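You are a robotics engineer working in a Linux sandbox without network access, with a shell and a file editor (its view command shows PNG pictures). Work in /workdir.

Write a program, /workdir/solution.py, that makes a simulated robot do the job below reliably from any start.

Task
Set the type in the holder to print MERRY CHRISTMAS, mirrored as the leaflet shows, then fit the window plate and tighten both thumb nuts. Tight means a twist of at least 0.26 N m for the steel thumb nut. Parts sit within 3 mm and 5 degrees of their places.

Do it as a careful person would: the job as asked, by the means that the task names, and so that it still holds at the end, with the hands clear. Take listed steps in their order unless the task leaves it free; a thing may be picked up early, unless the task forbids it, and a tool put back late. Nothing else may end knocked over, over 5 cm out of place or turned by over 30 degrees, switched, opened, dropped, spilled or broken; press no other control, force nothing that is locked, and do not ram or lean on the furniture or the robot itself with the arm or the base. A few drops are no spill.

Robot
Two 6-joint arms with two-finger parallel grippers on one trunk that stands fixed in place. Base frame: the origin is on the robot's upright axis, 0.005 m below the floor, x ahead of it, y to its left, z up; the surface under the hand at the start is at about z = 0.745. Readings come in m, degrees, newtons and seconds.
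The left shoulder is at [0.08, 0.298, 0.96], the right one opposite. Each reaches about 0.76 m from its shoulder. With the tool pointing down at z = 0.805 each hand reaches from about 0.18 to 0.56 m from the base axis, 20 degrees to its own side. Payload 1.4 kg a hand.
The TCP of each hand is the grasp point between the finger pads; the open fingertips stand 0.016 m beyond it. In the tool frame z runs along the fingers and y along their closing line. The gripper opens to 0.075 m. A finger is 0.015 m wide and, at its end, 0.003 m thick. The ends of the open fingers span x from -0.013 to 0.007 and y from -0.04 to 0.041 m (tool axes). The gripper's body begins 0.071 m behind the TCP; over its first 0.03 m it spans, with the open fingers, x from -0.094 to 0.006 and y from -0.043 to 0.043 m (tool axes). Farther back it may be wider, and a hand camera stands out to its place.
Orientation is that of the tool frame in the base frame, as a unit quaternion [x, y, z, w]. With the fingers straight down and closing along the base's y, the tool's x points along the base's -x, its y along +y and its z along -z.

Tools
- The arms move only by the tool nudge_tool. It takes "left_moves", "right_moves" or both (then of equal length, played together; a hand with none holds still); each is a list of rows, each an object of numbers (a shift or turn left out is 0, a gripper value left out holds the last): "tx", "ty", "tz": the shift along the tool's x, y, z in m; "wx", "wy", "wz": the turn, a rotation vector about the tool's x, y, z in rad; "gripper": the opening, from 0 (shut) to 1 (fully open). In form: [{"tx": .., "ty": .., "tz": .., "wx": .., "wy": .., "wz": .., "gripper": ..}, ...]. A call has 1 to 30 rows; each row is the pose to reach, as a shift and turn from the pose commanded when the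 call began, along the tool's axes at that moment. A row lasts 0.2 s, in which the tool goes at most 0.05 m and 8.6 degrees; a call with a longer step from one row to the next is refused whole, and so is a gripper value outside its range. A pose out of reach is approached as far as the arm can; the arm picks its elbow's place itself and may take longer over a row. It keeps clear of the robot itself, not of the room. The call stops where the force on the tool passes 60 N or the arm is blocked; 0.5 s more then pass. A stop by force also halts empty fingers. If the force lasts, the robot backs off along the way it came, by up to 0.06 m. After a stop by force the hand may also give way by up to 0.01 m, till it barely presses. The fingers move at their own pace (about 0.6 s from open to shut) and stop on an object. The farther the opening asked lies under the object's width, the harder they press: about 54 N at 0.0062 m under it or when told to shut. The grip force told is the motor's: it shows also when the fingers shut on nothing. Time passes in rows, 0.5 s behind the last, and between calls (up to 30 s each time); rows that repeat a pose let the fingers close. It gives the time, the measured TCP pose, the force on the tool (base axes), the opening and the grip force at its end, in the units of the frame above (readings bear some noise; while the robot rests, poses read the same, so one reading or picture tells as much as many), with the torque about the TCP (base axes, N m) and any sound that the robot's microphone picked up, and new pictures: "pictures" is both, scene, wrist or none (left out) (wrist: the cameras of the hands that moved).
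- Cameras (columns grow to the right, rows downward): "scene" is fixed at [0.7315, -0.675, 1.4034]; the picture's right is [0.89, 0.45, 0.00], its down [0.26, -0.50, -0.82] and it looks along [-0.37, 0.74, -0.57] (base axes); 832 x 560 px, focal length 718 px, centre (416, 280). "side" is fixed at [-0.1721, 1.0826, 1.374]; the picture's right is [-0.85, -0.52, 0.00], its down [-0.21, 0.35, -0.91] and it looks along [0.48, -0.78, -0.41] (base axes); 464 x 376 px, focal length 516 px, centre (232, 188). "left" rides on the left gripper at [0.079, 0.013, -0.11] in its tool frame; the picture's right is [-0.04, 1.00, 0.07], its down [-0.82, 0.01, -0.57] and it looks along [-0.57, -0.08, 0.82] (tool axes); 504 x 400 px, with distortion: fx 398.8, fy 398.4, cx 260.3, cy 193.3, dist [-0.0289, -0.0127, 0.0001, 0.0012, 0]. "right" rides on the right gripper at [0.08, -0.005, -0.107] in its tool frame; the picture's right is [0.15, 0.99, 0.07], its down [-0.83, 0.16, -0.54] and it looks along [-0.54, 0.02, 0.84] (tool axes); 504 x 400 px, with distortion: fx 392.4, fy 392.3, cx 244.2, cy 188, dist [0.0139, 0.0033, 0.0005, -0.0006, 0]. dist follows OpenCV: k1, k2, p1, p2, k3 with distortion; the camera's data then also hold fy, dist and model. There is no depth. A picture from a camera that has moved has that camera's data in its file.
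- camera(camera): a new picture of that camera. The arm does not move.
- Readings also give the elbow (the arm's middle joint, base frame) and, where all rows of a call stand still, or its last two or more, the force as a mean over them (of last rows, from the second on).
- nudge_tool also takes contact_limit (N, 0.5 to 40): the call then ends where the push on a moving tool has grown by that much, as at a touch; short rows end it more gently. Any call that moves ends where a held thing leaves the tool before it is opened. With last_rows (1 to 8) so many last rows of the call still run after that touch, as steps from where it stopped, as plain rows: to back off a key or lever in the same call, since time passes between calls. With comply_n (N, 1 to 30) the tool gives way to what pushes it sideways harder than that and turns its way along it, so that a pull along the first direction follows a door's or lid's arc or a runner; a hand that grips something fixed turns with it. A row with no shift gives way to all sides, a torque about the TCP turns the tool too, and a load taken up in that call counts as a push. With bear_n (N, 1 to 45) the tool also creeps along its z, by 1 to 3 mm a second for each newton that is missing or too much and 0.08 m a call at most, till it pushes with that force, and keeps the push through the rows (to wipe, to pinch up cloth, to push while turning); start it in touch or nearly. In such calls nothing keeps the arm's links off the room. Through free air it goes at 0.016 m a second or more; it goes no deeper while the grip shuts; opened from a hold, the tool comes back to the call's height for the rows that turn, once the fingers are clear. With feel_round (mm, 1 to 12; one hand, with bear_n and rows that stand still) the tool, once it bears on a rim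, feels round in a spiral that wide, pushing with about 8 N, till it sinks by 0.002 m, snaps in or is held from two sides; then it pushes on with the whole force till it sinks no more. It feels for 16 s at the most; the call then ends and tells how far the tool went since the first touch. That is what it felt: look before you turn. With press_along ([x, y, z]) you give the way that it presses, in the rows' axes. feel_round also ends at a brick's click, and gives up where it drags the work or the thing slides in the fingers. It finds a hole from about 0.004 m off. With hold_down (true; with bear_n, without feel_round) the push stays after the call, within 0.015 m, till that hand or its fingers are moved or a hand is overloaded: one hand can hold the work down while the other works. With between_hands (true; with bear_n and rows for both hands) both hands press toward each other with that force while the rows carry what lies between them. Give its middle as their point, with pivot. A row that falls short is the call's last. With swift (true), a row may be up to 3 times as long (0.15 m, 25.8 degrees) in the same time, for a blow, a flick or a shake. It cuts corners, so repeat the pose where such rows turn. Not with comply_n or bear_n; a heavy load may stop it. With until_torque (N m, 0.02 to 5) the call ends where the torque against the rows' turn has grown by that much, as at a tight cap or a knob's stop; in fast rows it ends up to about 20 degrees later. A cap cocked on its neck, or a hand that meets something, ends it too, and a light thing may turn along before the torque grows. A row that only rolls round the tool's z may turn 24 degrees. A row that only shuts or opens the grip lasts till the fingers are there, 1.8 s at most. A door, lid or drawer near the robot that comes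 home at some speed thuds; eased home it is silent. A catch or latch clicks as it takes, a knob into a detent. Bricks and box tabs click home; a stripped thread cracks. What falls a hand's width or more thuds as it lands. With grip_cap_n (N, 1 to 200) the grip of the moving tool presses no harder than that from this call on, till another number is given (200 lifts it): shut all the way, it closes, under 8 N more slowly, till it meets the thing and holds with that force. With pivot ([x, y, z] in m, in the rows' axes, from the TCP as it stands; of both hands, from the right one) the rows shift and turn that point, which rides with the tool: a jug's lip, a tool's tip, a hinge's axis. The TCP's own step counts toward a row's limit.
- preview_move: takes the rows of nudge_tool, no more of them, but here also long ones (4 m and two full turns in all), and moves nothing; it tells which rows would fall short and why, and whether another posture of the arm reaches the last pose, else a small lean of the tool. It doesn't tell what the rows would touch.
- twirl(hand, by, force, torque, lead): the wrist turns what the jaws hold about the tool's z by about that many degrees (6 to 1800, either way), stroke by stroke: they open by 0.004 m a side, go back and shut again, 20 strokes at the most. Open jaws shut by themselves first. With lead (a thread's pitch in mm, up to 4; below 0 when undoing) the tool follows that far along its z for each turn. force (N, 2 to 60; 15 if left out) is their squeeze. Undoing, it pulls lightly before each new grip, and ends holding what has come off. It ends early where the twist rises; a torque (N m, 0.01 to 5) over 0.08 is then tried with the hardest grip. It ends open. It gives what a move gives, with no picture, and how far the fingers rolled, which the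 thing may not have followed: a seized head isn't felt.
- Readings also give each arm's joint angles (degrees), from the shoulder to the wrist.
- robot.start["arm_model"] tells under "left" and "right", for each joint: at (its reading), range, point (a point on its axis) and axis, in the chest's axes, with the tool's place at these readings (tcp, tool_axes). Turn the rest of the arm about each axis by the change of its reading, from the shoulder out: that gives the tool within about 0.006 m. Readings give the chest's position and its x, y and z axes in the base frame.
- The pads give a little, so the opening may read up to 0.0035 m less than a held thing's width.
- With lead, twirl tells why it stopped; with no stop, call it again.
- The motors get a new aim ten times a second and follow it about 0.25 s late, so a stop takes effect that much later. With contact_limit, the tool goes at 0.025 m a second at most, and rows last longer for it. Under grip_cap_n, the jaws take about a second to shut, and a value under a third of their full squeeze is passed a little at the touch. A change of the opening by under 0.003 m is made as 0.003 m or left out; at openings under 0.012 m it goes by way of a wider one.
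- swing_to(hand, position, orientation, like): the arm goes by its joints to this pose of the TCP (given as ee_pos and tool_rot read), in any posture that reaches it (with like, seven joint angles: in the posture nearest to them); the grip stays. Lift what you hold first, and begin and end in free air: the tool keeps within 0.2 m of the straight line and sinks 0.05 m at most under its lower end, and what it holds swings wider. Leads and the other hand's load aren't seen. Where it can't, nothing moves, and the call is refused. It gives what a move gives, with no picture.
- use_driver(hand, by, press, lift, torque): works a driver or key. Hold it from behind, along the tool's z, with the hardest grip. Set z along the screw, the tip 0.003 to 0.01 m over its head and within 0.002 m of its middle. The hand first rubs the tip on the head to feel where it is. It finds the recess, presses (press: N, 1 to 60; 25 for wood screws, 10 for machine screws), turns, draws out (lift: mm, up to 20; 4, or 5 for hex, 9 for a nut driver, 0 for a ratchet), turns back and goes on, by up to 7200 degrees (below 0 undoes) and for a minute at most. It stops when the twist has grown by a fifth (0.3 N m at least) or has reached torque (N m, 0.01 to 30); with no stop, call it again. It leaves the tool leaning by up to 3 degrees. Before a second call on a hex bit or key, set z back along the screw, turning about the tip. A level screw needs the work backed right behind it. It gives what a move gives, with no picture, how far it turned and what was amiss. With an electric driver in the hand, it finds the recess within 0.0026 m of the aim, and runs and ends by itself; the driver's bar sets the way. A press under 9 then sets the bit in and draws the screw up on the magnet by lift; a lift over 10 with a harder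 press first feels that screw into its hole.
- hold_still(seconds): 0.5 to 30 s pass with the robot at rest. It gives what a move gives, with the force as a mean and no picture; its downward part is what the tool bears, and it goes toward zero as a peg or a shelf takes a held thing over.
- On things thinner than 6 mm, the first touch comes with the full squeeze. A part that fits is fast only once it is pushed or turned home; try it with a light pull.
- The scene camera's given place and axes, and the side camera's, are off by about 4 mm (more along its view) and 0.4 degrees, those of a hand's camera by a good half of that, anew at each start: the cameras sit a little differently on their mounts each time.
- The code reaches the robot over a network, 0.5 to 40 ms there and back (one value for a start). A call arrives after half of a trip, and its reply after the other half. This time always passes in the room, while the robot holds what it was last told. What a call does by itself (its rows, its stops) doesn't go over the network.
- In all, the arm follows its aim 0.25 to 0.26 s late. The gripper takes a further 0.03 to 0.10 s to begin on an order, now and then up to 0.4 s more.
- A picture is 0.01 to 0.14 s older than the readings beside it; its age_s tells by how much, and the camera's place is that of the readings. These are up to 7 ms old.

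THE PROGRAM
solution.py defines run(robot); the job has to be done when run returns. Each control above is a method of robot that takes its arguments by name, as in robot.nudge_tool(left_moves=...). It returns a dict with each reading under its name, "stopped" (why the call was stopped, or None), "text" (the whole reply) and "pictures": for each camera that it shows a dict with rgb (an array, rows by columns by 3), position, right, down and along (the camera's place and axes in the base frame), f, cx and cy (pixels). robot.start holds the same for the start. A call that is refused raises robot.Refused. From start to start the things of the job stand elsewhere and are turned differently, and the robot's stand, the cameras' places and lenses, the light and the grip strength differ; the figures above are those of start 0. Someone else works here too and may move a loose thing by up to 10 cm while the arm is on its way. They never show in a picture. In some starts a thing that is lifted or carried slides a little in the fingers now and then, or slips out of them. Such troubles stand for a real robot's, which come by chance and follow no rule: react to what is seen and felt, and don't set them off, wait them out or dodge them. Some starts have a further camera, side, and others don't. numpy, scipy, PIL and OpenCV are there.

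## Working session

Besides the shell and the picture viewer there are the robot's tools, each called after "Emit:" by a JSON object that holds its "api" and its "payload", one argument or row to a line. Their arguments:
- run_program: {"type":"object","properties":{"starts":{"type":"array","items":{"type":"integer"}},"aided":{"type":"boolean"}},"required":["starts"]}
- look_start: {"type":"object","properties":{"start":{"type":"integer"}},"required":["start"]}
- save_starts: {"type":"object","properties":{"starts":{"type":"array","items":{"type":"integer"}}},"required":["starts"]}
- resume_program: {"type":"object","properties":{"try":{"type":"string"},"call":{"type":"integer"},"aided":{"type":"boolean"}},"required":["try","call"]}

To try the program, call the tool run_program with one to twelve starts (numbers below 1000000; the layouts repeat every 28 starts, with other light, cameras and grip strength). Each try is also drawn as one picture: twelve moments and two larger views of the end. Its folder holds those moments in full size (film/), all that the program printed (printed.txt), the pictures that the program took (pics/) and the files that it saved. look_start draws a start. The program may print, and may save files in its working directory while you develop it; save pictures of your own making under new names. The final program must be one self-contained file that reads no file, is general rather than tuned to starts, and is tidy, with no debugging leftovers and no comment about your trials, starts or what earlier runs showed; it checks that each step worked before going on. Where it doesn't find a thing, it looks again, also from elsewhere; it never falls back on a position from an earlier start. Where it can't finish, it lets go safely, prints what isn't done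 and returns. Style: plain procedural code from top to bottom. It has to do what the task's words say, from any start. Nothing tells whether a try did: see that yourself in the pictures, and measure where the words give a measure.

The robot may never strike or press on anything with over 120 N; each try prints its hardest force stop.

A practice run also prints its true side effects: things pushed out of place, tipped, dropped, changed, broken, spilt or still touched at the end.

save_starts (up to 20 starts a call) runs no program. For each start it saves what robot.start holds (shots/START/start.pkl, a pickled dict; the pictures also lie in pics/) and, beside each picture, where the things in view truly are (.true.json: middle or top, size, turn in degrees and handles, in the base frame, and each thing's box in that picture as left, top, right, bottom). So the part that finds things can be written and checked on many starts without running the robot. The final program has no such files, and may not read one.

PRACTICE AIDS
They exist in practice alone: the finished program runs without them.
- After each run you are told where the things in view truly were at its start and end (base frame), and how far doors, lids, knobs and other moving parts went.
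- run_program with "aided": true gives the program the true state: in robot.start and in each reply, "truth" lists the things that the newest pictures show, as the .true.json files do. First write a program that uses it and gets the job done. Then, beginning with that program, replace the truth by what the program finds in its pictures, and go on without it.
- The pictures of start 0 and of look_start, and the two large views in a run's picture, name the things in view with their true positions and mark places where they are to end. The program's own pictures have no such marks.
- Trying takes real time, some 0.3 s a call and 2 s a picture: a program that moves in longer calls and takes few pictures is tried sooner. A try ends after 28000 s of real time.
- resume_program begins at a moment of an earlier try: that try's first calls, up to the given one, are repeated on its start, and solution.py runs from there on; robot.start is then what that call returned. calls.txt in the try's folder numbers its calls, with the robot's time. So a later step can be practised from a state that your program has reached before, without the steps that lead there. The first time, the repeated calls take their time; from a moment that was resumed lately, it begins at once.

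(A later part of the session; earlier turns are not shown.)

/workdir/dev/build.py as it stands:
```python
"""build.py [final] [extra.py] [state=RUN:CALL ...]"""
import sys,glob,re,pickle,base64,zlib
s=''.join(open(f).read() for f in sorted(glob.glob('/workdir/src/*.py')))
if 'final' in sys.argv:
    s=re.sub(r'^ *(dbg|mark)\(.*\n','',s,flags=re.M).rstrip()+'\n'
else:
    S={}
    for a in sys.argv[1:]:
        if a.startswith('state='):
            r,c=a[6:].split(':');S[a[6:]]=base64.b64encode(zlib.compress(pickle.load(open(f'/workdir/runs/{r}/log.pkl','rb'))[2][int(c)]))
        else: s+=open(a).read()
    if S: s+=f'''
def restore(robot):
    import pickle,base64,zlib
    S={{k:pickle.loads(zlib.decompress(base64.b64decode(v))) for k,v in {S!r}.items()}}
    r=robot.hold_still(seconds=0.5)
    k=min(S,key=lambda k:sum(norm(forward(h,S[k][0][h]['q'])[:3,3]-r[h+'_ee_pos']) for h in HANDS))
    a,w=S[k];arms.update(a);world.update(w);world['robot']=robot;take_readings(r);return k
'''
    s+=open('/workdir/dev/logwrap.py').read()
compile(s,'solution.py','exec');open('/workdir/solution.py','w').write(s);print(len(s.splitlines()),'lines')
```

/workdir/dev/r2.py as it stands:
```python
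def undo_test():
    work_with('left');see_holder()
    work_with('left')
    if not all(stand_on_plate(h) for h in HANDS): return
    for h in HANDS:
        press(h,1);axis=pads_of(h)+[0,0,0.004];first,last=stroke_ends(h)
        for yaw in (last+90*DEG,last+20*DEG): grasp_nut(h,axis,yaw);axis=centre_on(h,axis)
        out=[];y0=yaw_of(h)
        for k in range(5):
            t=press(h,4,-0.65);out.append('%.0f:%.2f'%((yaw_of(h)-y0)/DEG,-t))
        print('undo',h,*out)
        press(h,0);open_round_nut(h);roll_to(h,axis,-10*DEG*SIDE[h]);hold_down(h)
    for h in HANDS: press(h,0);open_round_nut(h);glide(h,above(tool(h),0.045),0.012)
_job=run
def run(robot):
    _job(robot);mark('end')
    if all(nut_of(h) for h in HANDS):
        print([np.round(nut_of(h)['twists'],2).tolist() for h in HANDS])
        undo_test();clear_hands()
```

Emit:
{"api": "run_program", "payload": {
  "starts": [18,20,46,48,49,31,2,14,74,76],
  "aided": true
}}

```text
start 18: the program ran to its end; ended at 554 s after 275 calls; force stops 0; side effects: none; picture: runs/033_start18/film.png
truly, at the start (base frame, m): wooden type holder middle [0.587, -0.007, 0.757], turned -86.0 degrees; snowflake type block middle [0.426, 0.058, 0.745], turned -176.0 degrees; letter m type block middle [0.491, -0.215, 0.745], turned -153.0 degrees; letter e type block middle [0.516, -0.112, 0.753], turned 101.0 degrees; letter r type block middle [0.402, -0.076, 0.745], turned -113.0 degrees; letter r type block middle [0.495, 0.067, 0.753], turned -28.0 degrees; letter y type block middle [0.35, -0.271, 0.745], turned 70.0 degrees; snowflake type block middle [0.416, 0.208, 0.739], turned -19.0 degrees; letter c type block middle [0.574, 0.196, 0.753], turned -86.0 degrees; letter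 h type block middle [0.449, -0.34, 0.745], turned -128.0 degrees; letter r type block middle [0.463, 0.172, 0.753], turned -2.0 degrees; letter i type block middle [0.521, -0.277, 0.753], turned 48.0 degrees; letter s type block middle [0.345, 0.156, 0.745], turned -50.0 degrees; letter t type block middle [0.734, 0.172, 0.753], turned -122.0 degrees; letter m type block middle [0.732, -0.296, 0.753], turned -89.0 degrees; letter a type block middle [0.745, -0.219, 0.753], turned 157.0 degrees
truly, at the end (base frame, m): wooden type holder middle [0.587, -0.007, 0.757], turned -86.0 degrees; snowflake type block middle [0.426, 0.058, 0.745], turned -176.0 degrees; letter m type block middle [0.491, -0.215, 0.745], turned -153.0 degrees; letter e type block middle [0.516, -0.112, 0.753], turned 101.0 degrees; letter r type block middle [0.402, -0.076, 0.745], turned -113.0 degrees; letter r type block middle [0.495, 0.067, 0.753], turned -28.0 degrees; letter y type block middle [0.35, -0.271, 0.745], turned 70.0 degrees; snowflake type block middle [0.416, 0.208, 0.739], turned -19.0 degrees; letter c type block middle [0.574, 0.196, 0.753], turned -86.0 degrees; letter h type block middle [0.449, -0.34, 0.745], turned -128.0 degrees; letter r type block middle [0.463, 0.172, 0.753], turned -2.0 degrees; letter i type block middle [0.521, -0.277, 0.753], turned 48.0 degrees; letter s type block middle [0.345, 0.156, 0.745], turned -50.0 degrees; letter t type block middle [0.358, -0.182, 0.745], turned -160.0 degrees; letter m type block middle [0.322, -0.102, 0.745], turned -41.0 degrees; letter a type block middle [0.389, -0.503, 0.745], turned 139.0 degrees
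[-19.48467827  58.47804933 -65.09013426 -58.46945796   1.00407254
   0.89882334]
[-51.02237084   6.20861205  20.72229285 -36.28671185   1.38740212
  11.20280329]
[-50.87342992   6.40440482  20.706841   -37.19734092   1.41509575
  10.79599837]
17 2 A r687 t0; T r682 t0; M r668 t0; nut r723 t0;
5 moves, left:  *??ACEHIMMRRRSSTY 2 failed 1
real 361 cpu 34 MB 276

start 20: the program ran to its end; ended at 576 s after 269 calls; force stops 0; side effects: none; picture: runs/033_start20/film.png
truly, at the start (base frame, m): wooden type holder middle [0.566, -0.152, 0.77], turned -98.0 degrees; snowflake type block middle [0.417, 0.015, 0.752], turned -14.0 degrees; letter m type block middle [0.392, -0.256, 0.754], turned -112.0 degrees; letter e type block middle [0.672, 0.092, 0.766], turned -110.0 degrees; letter r type block middle [0.36, 0.149, 0.758], turned 80.0 degrees; letter r type block middle [0.399, -0.491, 0.758], turned -139.0 degrees; letter y type block middle [0.535, -0.338, 0.766], turned -153.0 degrees; snowflake type block middle [0.44, 0.152, 0.758], turned -95.0 degrees; letter c type block middle [0.462, -0.095, 0.766], turned 103.0 degrees; letter h type block middle [0.479, -0.389, 0.766], turned 5.0 degrees; letter r type block middle [0.534, 0.163, 0.766], turned 158.0 degrees; letter i type block middle [0.349, -0.143, 0.758], turned 148.0 degrees; letter s type block middle [0.394, -0.038, 0.758], turned 163.0 degrees; letter t type block middle [0.392, -0.203, 0.758], turned 23.0 degrees; letter m type block middle [0.657, -0.426, 0.766], turned -169.0 degrees; letter a type block middle [0.745, 0.128, 0.766], turned 34.0 degrees
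truly, at the end (base frame, m): wooden type holder middle [0.566, -0.152, 0.77], turned -98.0 degrees; snowflake type block middle [0.417, 0.015, 0.752], turned -14.0 degrees; letter m type block middle [0.392, -0.256, 0.754], turned -112.0 degrees; letter e type block middle [0.345, 0.058, 0.758], turned -141.0 degrees; letter r type block middle [0.36, 0.149, 0.758], turned 80.0 degrees; letter r type block middle [0.399, -0.491, 0.758], turned -139.0 degrees; letter y type block middle [0.535, -0.338, 0.766], turned -153.0 degrees; snowflake type block middle [0.44, 0.152, 0.758], turned -95.0 degrees; letter c type block middle [0.462, -0.095, 0.766], turned 103.0 degrees; letter h type block middle [0.479, -0.389, 0.766], turned 5.0 degrees; letter r type block middle [0.534, 0.163, 0.766], turned 158.0 degrees; letter i type block middle [0.349, -0.143, 0.758], turned 148.0 degrees; letter s type block middle [0.394, -0.038, 0.758], turned 163.0 degrees; letter t type block middle [0.392, -0.203, 0.758], turned 23.0 degrees; letter m type block middle [0.657, -0.426, 0.766], turned -169.0 degrees; letter a type block middle [0.443, 0.243, 0.758], turned 17.0 degrees
16 2 A r703 t0; E r645 t0; nut r731 t0;
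4 moves, left:  *??ACEHIMRRRSSTY 2 failed 1
real 358 cpu 33 MB 287

start 46: the program ran to its end; ended at 499 s after 246 calls; force stops 0; side effects: none; picture: runs/033_start46/film.png
truly, at the start (base frame, m): wooden type holder middle [0.587, -0.007, 0.757], turned -86.0 degrees; snowflake type block middle [0.426, 0.059, 0.745], turned -176.0 degrees; letter m type block middle [0.491, -0.215, 0.745], turned -153.0 degrees; letter e type block middle [0.516, -0.112, 0.753], turned 101.0 degrees; letter r type block middle [0.402, -0.076, 0.745], turned -113.0 degrees; letter r type block middle [0.495, 0.067, 0.753], turned -28.0 degrees; letter y type block middle [0.35, -0.271, 0.745], turned 70.0 degrees; snowflake type block middle [0.422, 0.202, 0.739], turned 11.0 degrees; letter c type block middle [0.574, 0.196, 0.753], turned -86.0 degrees; letter h type block middle [0.449, -0.34, 0.745], turned -128.0 degrees; letter r type block middle [0.463, 0.172, 0.753], turned -2.0 degrees; letter i type block middle [0.521, -0.277, 0.753], turned 48.0 degrees; letter s type block middle [0.345, 0.157, 0.745], turned -49.0 degrees; letter t type block middle [0.734, 0.172, 0.753], turned -122.0 degrees; letter m type block middle [0.732, -0.296, 0.753], turned -89.0 degrees; letter a type block middle [0.745, -0.219, 0.753], turned 157.0 degrees
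truly, at the end (base frame, m): wooden type holder middle [0.587, -0.007, 0.757], turned -86.0 degrees; snowflake type block middle [0.426, 0.059, 0.745], turned -176.0 degrees; letter m type block middle [0.491, -0.215, 0.745], turned -153.0 degrees; letter e type block middle [0.516, -0.112, 0.753], turned 101.0 degrees; letter r type block middle [0.402, -0.076, 0.745], turned -113.0 degrees; letter r type block middle [0.495, 0.067, 0.753], turned -28.0 degrees; letter y type block middle [0.35, -0.271, 0.745], turned 70.0 degrees; snowflake type block middle [0.422, 0.202, 0.739], turned 11.0 degrees; letter c type block middle [0.574, 0.196, 0.753], turned -86.0 degrees; letter h type block middle [0.449, -0.34, 0.745], turned -128.0 degrees; letter r type block middle [0.463, 0.172, 0.753], turned -2.0 degrees; letter i type block middle [0.521, -0.277, 0.753], turned 48.0 degrees; letter s type block middle [0.345, 0.157, 0.745], turned -49.0 degrees; letter t type block middle [0.34, -0.182, 0.745], turned -159.0 degrees; letter m type block middle [0.326, -0.098, 0.745], turned -40.0 degrees; letter a type block middle [0.426, -0.156, 0.745], turned -159.0 degrees
16 2 T r692 t0; A r685 t0; M r670 t0; nut r722 t0;
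5 moves, left:  *?ACEHIMMRRRSSTY 2 failed 1
real 329 cpu 31 MB 277

start 48: the program ran to its end; ended at 588 s after 274 calls; force stops 0; side effects: none; picture: runs/033_start48/film.png
truly, at the start (base frame, m): wooden type holder middle [0.566, -0.152, 0.77], turned -98.0 degrees; snowflake type block middle [0.412, 0.006, 0.752], turned -15.0 degrees; letter m type block middle [0.394, -0.257, 0.754], turned -115.0 degrees; letter e type block middle [0.672, 0.092, 0.766], turned -110.0 degrees; letter r type block middle [0.36, 0.149, 0.758], turned 80.0 degrees; letter r type block middle [0.399, -0.491, 0.758], turned -139.0 degrees; letter y type block middle [0.535, -0.338, 0.766], turned -153.0 degrees; snowflake type block middle [0.44, 0.152, 0.758], turned -95.0 degrees; letter c type block middle [0.462, -0.095, 0.766], turned 103.0 degrees; letter h type block middle [0.479, -0.389, 0.766], turned 5.0 degrees; letter r type block middle [0.534, 0.163, 0.766], turned 158.0 degrees; letter i type block middle [0.349, -0.143, 0.758], turned 148.0 degrees; letter s type block middle [0.394, -0.038, 0.758], turned 163.0 degrees; letter t type block middle [0.392, -0.203, 0.758], turned 23.0 degrees; letter m type block middle [0.657, -0.426, 0.766], turned -169.0 degrees; letter a type block middle [0.745, 0.128, 0.766], turned 34.0 degrees
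truly, at the end (base frame, m): wooden type holder middle [0.566, -0.152, 0.77], turned -98.0 degrees; snowflake type block middle [0.412, 0.006, 0.752], turned -15.0 degrees; letter m type block middle [0.394, -0.257, 0.754], turned -115.0 degrees; letter e type block middle [0.341, 0.064, 0.758], turned -140.0 degrees; letter r type block middle [0.36, 0.149, 0.758], turned 80.0 degrees; letter r type block middle [0.399, -0.491, 0.758], turned -139.0 degrees; letter y type block middle [0.535, -0.338, 0.766], turned -153.0 degrees; snowflake type block middle [0.44, 0.152, 0.758], turned -95.0 degrees; letter c type block middle [0.462, -0.095, 0.766], turned 103.0 degrees; letter h type block middle [0.479, -0.389, 0.766], turned 5.0 degrees; letter r type block middle [0.534, 0.163, 0.766], turned 158.0 degrees; letter i type block middle [0.349, -0.143, 0.758], turned 148.0 degrees; letter s type block middle [0.394, -0.038, 0.758], turned 163.0 degrees; letter t type block middle [0.392, -0.203, 0.758], turned 23.0 degrees; letter m type block middle [0.657, -0.426, 0.766], turned -169.0 degrees; letter a type block middle [0.454, 0.232, 0.758], turned 32.0 degrees
[-19.58446008  58.83092237 -65.92121527 -58.45508666   1.00320162
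   0.79931148]
[-50.89310024   6.14096738  20.62574439 -36.21052286   1.5045152
  11.09930926]
[-50.89053159   6.72315083  20.60307114 -37.01619984   1.50561742
  10.69915977]
16 2 A r705 t0; E r644 t0; nut r729 t1;
4 moves, left:  *??ACEHIMRRRSSTY 2 failed 1
real 376 cpu 37 MB 274

start 49: the program ran to its end; ended at 551 s after 256 calls; force stops 0; side effects: none; picture: runs/033_start49/film.png
truly, at the start (base frame, m): wooden type holder middle [0.542, -0.008, 0.76], turned -76.0 degrees; snowflake type block middle [0.332, 0.225, 0.748], turned -140.0 degrees; letter m type block middle [0.48, -0.168, 0.756], turned 128.0 degrees; letter e type block middle [0.474, 0.202, 0.756], turned -173.0 degrees; letter r type block middle [0.334, -0.004, 0.748], turned -157.0 degrees; letter r type block middle [0.466, -0.24, 0.742], turned 39.0 degrees; letter y type block middle [0.735, -0.225, 0.756], turned 34.0 degrees; snowflake type block middle [0.374, -0.053, 0.748], turned -3.0 degrees; letter c type block middle [0.555, 0.244, 0.756], turned -153.0 degrees; letter h type block middle [0.54, -0.397, 0.745], turned -174.0 degrees; letter r type block middle [0.391, 0.021, 0.745], turned -66.0 degrees; letter i type block middle [0.35, -0.099, 0.748], turned 101.0 degrees; letter s type block middle [0.281, 0.081, 0.748], turned 159.0 degrees; letter t type block middle [0.425, -0.116, 0.745], turned 111.0 degrees; letter m type block middle [0.55, 0.154, 0.756], turned -163.0 degrees; letter a type block middle [0.55, -0.33, 0.756], turned 73.0 degrees
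truly, at the end (base frame, m): wooden type holder middle [0.542, -0.008, 0.76], turned -76.0 degrees; snowflake type block middle [0.332, 0.225, 0.748], turned -140.0 degrees; letter m type block middle [0.48, -0.168, 0.756], turned 128.0 degrees; letter e type block middle [0.474, 0.202, 0.756], turned -173.0 degrees; letter r type block middle [0.334, -0.004, 0.748], turned -157.0 degrees; letter r type block middle [0.466, -0.24, 0.742], turned 39.0 degrees; letter y type block middle [0.365, 0.123, 0.748], turned 21.0 degrees; snowflake type block middle [0.374, -0.053, 0.748], turned -3.0 degrees; letter c type block middle [0.555, 0.244, 0.756], turned -153.0 degrees; letter h type block middle [0.54, -0.397, 0.745], turned -174.0 degrees; letter r type block middle [0.391, 0.021, 0.745], turned -66.0 degrees; letter i type block middle [0.35, -0.099, 0.748], turned 101.0 degrees; letter s type block middle [0.281, 0.081, 0.748], turned 159.0 degrees; letter t type block middle [0.425, -0.116, 0.745], turned 111.0 degrees; letter m type block middle [0.55, 0.154, 0.756], turned -163.0 degrees; letter a type block middle [0.55, -0.33, 0.756], turned 73.0 degrees
16 2 Y r673 t0;
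2 moves, left:  **????ACEIMMRSSY 2 failed 1
real 339 cpu 36 MB 251

start 31: the program ran to its end; ended at 396 s after 190 calls; force stops 0; side effects: none; picture: runs/033_start31/film.png
truly, at the start (base frame, m): wooden type holder middle [0.517, 0.015, 0.775], turned -79.0 degrees; snowflake type block middle [0.331, 0.006, 0.763], turned 150.0 degrees; letter m type block middle [0.291, -0.235, 0.763], turned 101.0 degrees; letter e type block middle [0.475, -0.31, 0.771], turned -9.0 degrees; letter r type block middle [0.338, -0.142, 0.763], turned 36.0 degrees; letter r type block middle [0.279, -0.161, 0.763], turned -44.0 degrees; letter y type block middle [0.316, -0.076, 0.763], turned 131.0 degrees; snowflake type block middle [0.478, 0.24, 0.771], turned 172.0 degrees; letter c type block middle [0.416, 0.003, 0.771], turned 31.0 degrees; letter h type block middle [0.306, 0.084, 0.763], turned -167.0 degrees; letter r type block middle [0.414, 0.271, 0.771], turned 32.0 degrees; letter i type block middle [0.411, 0.312, 0.771], turned 93.0 degrees; letter s type block middle [0.405, 0.044, 0.771], turned 176.0 degrees; letter t type block middle [0.629, 0.231, 0.771], turned -18.0 degrees; letter m type block middle [0.359, 0.182, 0.771], turned 102.0 degrees; letter a type block middle [0.661, -0.253, 0.771], turned 14.0 degrees
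truly, at the end (base frame, m): wooden type holder middle [0.517, 0.015, 0.775], turned -79.0 degrees; snowflake type block middle [0.331, 0.006, 0.763], turned 150.0 degrees; letter m type block middle [0.291, -0.235, 0.763], turned 101.0 degrees; letter e type block middle [0.474, -0.31, 0.771], turned -9.0 degrees; letter r type block middle [0.338, -0.142, 0.763], turned 36.0 degrees; letter r type block middle [0.279, -0.161, 0.763], turned -44.0 degrees; letter y type block middle [0.316, -0.076, 0.763], turned 131.0 degrees; snowflake type block middle [0.478, 0.24, 0.771], turned 172.0 degrees; letter c type block middle [0.416, 0.003, 0.771], turned 31.0 degrees; letter h type block middle [0.306, 0.084, 0.763], turned -167.0 degrees; letter r type block middle [0.414, 0.271, 0.771], turned 32.0 degrees; letter i type block middle [0.411, 0.312, 0.771], turned 93.0 degrees; letter s type block middle [0.405, 0.044, 0.771], turned 176.0 degrees; letter t type block middle [0.629, 0.231, 0.771], turned -18.0 degrees; letter m type block middle [0.359, 0.182, 0.771], turned 102.0 degrees; letter a type block middle [0.66, -0.253, 0.771], turned 14.0 degrees
16 2 block r713 t89;
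1 moves, left:  **?ACEHIMMRRRSTY 2 failed 0
real 265 cpu 27 MB 276

start 2: the program ran to its end; ended at 440 s after 210 calls; force stops 0; side effects: none; picture: runs/033_start2/film.png
truly, at the start (base frame, m): wooden type holder middle [0.534, 0.074, 0.774], turned -94.0 degrees; snowflake type block middle [0.378, 0.43, 0.762], turned 29.0 degrees; letter m type block middle [0.332, -0.057, 0.762], turned -74.0 degrees; letter e type block middle [0.712, 0.269, 0.755], turned 3.0 degrees; letter r type block middle [0.581, 0.386, 0.769], turned 2.0 degrees; letter r type block middle [0.623, -0.065, 0.769], turned 177.0 degrees; letter y type block middle [0.345, 0.128, 0.762], turned -128.0 degrees; snowflake type block middle [0.344, 0.253, 0.755], turned -128.0 degrees; letter c type block middle [0.45, 0.046, 0.769], turned -168.0 degrees; letter h type block middle [0.337, -0.192, 0.762], turned 52.0 degrees; letter r type block middle [0.373, 0.03, 0.762], turned 76.0 degrees; letter i type block middle [0.362, -0.126, 0.762], turned -155.0 degrees; letter s type block middle [0.363, 0.222, 0.765], turned 91.0 degrees; letter t type block middle [0.568, -0.258, 0.755], turned -51.0 degrees; letter m type block middle [0.313, 0.309, 0.762], turned -30.0 degrees; letter a type block middle [0.42, 0.125, 0.769], turned 173.0 degrees
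truly, at the end (base frame, m): wooden type holder middle [0.534, 0.074, 0.774], turned -94.0 degrees; snowflake type block middle [0.378, 0.43, 0.762], turned 29.0 degrees; letter m type block middle [0.332, -0.057, 0.762], turned -74.0 degrees; letter e type block middle [0.261, 0.053, 0.755], turned -86.0 degrees; letter r type block middle [0.581, 0.386, 0.769], turned 2.0 degrees; letter r type block middle [0.623, -0.065, 0.769], turned 177.0 degrees; letter y type block middle [0.345, 0.128, 0.762], turned -128.0 degrees; snowflake type block middle [0.344, 0.253, 0.755], turned -128.0 degrees; letter c type block middle [0.45, 0.046, 0.769], turned -168.0 degrees; letter h type block middle [0.337, -0.192, 0.762], turned 52.0 degrees; letter r type block middle [0.373, 0.03, 0.762], turned 76.0 degrees; letter i type block middle [0.362, -0.126, 0.762], turned -155.0 degrees; letter s type block middle [0.363, 0.222, 0.765], turned 91.0 degrees; letter t type block middle [0.568, -0.258, 0.755], turned -51.0 degrees; letter m type block middle [0.313, 0.309, 0.762], turned -30.0 degrees; letter a type block middle [0.42, 0.125, 0.769], turned 173.0 degrees
[-19.35334088  58.57707094 -65.20014878 -58.5840324    1.21165218
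   0.99685851]
[-51.03884772   6.29278075  20.58022341 -36.2121409    1.57761596
  11.00622187]
[-50.79721297   6.29079498  20.57945579 -37.31130447   1.40138909
  10.70001157]
16 2 S r711 t0; block r648 t90; nut r648 t0;
3 moves, left:  *???ACHIMMRRRSSY 2 failed 0
real 290 cpu 30 MB 250

start 14: the program ran to its end; ended at 533 s after 228 calls; force stops 0; side effects: none; picture: runs/033_start14/film.png
truly, at the start (base frame, m): wooden type holder middle [0.506, 0.086, 0.76], turned -90.0 degrees; snowflake type block middle [0.37, 0.353, 0.755], turned 28.0 degrees; letter m type block middle [0.456, -0.265, 0.741], turned -39.0 degrees; letter e type block middle [0.408, 0.281, 0.755], turned 122.0 degrees; letter r type block middle [0.391, 0.434, 0.748], turned 156.0 degrees; letter r type block middle [0.309, 0.222, 0.748], turned -150.0 degrees; letter y type block middle [0.321, -0.073, 0.748], turned 71.0 degrees; snowflake type block middle [0.518, 0.352, 0.755], turned 19.0 degrees; letter c type block middle [0.476, -0.159, 0.755], turned 25.0 degrees; letter h type block middle [0.508, 0.269, 0.755], turned -82.0 degrees; letter r type block middle [0.427, 0.111, 0.755], turned 173.0 degrees; letter i type block middle [0.376, 0.072, 0.755], turned -119.0 degrees; letter s type block middle [0.406, -0.054, 0.755], turned -48.0 degrees; letter t type block middle [0.395, 0.188, 0.755], turned 44.0 degrees; letter m type block middle [0.243, 0.219, 0.748], turned -110.0 degrees; letter a type block middle [0.627, -0.182, 0.755], turned 136.0 degrees
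truly, at the end (base frame, m): wooden type holder middle [0.506, 0.086, 0.76], turned -90.0 degrees; snowflake type block middle [0.37, 0.353, 0.755], turned 28.0 degrees; letter m type block middle [0.456, -0.265, 0.741], turned -39.0 degrees; letter e type block middle [0.408, 0.281, 0.755], turned 122.0 degrees; letter r type block middle [0.391, 0.434, 0.748], turned 156.0 degrees; letter r type block middle [0.309, 0.222, 0.748], turned -150.0 degrees; letter y type block middle [0.321, -0.073, 0.748], turned 71.0 degrees; snowflake type block middle [0.518, 0.352, 0.755], turned 19.0 degrees; letter c type block middle [0.476, -0.159, 0.755], turned 25.0 degrees; letter h type block middle [0.508, 0.269, 0.755], turned -82.0 degrees; letter r type block middle [0.427, 0.111, 0.755], turned 173.0 degrees; letter i type block middle [0.376, 0.072, 0.755], turned -119.0 degrees; letter s type block middle [0.406, -0.054, 0.755], turned -48.0 degrees; letter t type block middle [0.395, 0.188, 0.755], turned 44.0 degrees; letter m type block middle [0.243, 0.219, 0.748], turned -110.0 degrees; letter a type block middle [0.627, -0.182, 0.755], turned 136.0 degrees
16 2 block r712 t41;
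3 moves, left:  **?ACEHIMRRRSSTY 2 failed 2
real 335 cpu 37 MB 261

start 74: the program ran to its end; ended at 596 s after 288 calls; force stops 0; side effects: none; picture: runs/033_start74/film.png
truly, at the start (base frame, m): wooden type holder middle [0.587, -0.007, 0.757], turned -86.0 degrees; snowflake type block middle [0.426, 0.058, 0.745], turned -176.0 degrees; letter m type block middle [0.491, -0.215, 0.745], turned -153.0 degrees; letter e type block middle [0.516, -0.112, 0.753], turned 101.0 degrees; letter r type block middle [0.402, -0.076, 0.745], turned -113.0 degrees; letter r type block middle [0.495, 0.067, 0.753], turned -28.0 degrees; letter y type block middle [0.35, -0.271, 0.745], turned 70.0 degrees; snowflake type block middle [0.428, 0.197, 0.739], turned 8.0 degrees; letter c type block middle [0.574, 0.196, 0.753], turned -86.0 degrees; letter h type block middle [0.449, -0.34, 0.745], turned -128.0 degrees; letter r type block middle [0.463, 0.172, 0.753], turned -2.0 degrees; letter i type block middle [0.521, -0.277, 0.753], turned 48.0 degrees; letter s type block middle [0.345, 0.156, 0.745], turned -50.0 degrees; letter t type block middle [0.734, 0.172, 0.753], turned -122.0 degrees; letter m type block middle [0.732, -0.296, 0.753], turned -89.0 degrees; letter a type block middle [0.745, -0.219, 0.753], turned 157.0 degrees
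truly, at the end (base frame, m): wooden type holder middle [0.587, -0.007, 0.757], turned -86.0 degrees; snowflake type block middle [0.426, 0.058, 0.745], turned -176.0 degrees; letter m type block middle [0.491, -0.215, 0.745], turned -153.0 degrees; letter e type block middle [0.516, -0.112, 0.753], turned 101.0 degrees; letter r type block middle [0.402, -0.076, 0.745], turned -113.0 degrees; letter r type block middle [0.495, 0.067, 0.753], turned -28.0 degrees; letter y type block middle [0.35, -0.271, 0.745], turned 70.0 degrees; snowflake type block middle [0.428, 0.197, 0.739], turned 8.0 degrees; letter c type block middle [0.574, 0.196, 0.753], turned -86.0 degrees; letter h type block middle [0.449, -0.34, 0.745], turned -128.0 degrees; letter r type block middle [0.463, 0.172, 0.753], turned -2.0 degrees; letter i type block middle [0.521, -0.277, 0.753], turned 48.0 degrees; letter s type block middle [0.345, 0.156, 0.745], turned -50.0 degrees; letter t type block middle [0.319, -0.061, 0.745], turned -141.0 degrees; letter m type block middle [0.346, -0.18, 0.745], turned -41.0 degrees; letter a type block middle [0.3, 0.065, 0.745], turned -122.0 degrees
16 2 A r687 t0; T r682 t0; M r669 t0; nut r724 t0;
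5 moves, left:  *?ACEHIMMRRRSSTY 2 failed 1
real 378 cpu 35 MB 298

start 76: the program ran to its end; ended at 551 s after 264 calls; force stops 0; side effects: none; picture: runs/033_start76/film.png
truly, at the start (base frame, m): wooden type holder middle [0.566, -0.152, 0.77], turned -98.0 degrees; snowflake type block middle [0.422, -0.009, 0.752], turned 29.0 degrees; letter m type block middle [0.417, -0.267, 0.761], turned -115.0 degrees; letter e type block middle [0.672, 0.092, 0.766], turned -110.0 degrees; letter r type block middle [0.36, 0.149, 0.758], turned 80.0 degrees; letter r type block middle [0.399, -0.491, 0.758], turned -139.0 degrees; letter y type block middle [0.535, -0.338, 0.766], turned -153.0 degrees; snowflake type block middle [0.44, 0.152, 0.758], turned -95.0 degrees; letter c type block middle [0.462, -0.095, 0.766], turned 103.0 degrees; letter h type block middle [0.479, -0.389, 0.766], turned 5.0 degrees; letter r type block middle [0.534, 0.163, 0.766], turned 158.0 degrees; letter i type block middle [0.349, -0.143, 0.758], turned 148.0 degrees; letter s type block middle [0.394, -0.038, 0.758], turned 163.0 degrees; letter t type block middle [0.392, -0.203, 0.758], turned 23.0 degrees; letter m type block middle [0.657, -0.426, 0.766], turned -169.0 degrees; letter a type block middle [0.745, 0.128, 0.766], turned 34.0 degrees
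truly, at the end (base frame, m): wooden type holder middle [0.566, -0.152, 0.77], turned -98.0 degrees; snowflake type block middle [0.422, -0.009, 0.752], turned 29.0 degrees; letter m type block middle [0.417, -0.267, 0.761], turned -115.0 degrees; letter e type block middle [0.342, 0.042, 0.758], turned -139.0 degrees; letter r type block middle [0.36, 0.149, 0.758], turned 80.0 degrees; letter r type block middle [0.399, -0.491, 0.758], turned -139.0 degrees; letter y type block middle [0.535, -0.338, 0.766], turned -153.0 degrees; snowflake type block middle [0.44, 0.152, 0.758], turned -95.0 degrees; letter c type block middle [0.462, -0.095, 0.766], turned 103.0 degrees; letter h type block middle [0.479, -0.389, 0.766], turned 5.0 degrees; letter r type block middle [0.534, 0.163, 0.766], turned 158.0 degrees; letter i type block middle [0.349, -0.143, 0.758], turned 148.0 degrees; letter s type block middle [0.394, -0.038, 0.758], turned 163.0 degrees; letter t type block middle [0.392, -0.203, 0.758], turned 23.0 degrees; letter m type block middle [0.657, -0.426, 0.766], turned -169.0 degrees; letter a type block middle [0.447, 0.238, 0.758], turned 39.0 degrees
[-19.53472675  58.12911161 -64.99138917 -59.10731518   1.0157361
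   0.69585788]
[-50.82109365   6.18856848  20.37773271 -35.91090213   1.18765669
  11.00356424]
[-50.90783689   6.48013924  20.88047487 -37.20156094   1.59529449
  10.70122939]
16 2 A r702 t0; E r646 t0; nut r729 t1;
4 moves, left:  *?ACEHIMMRRRSSTY 2 failed 1
real 350 cpu 33 MB 287
```

```bash
cd /workdir && ls runs | grep -E "^02[4-9]" | tr '\n' ' '; rm -rf runs/03[0-2]_*/pics runs/03[0-2]_*/pics.bin; python dev/build.py dev/r2.py
```

```text
024_start1 025_start1 026_start9 027_start9 028_start9 029_start10 029_start12 029_start14 029_start17 029_start19 029_start22 029_start25 029_start26 029_start27 029_start3 2649 lines
```

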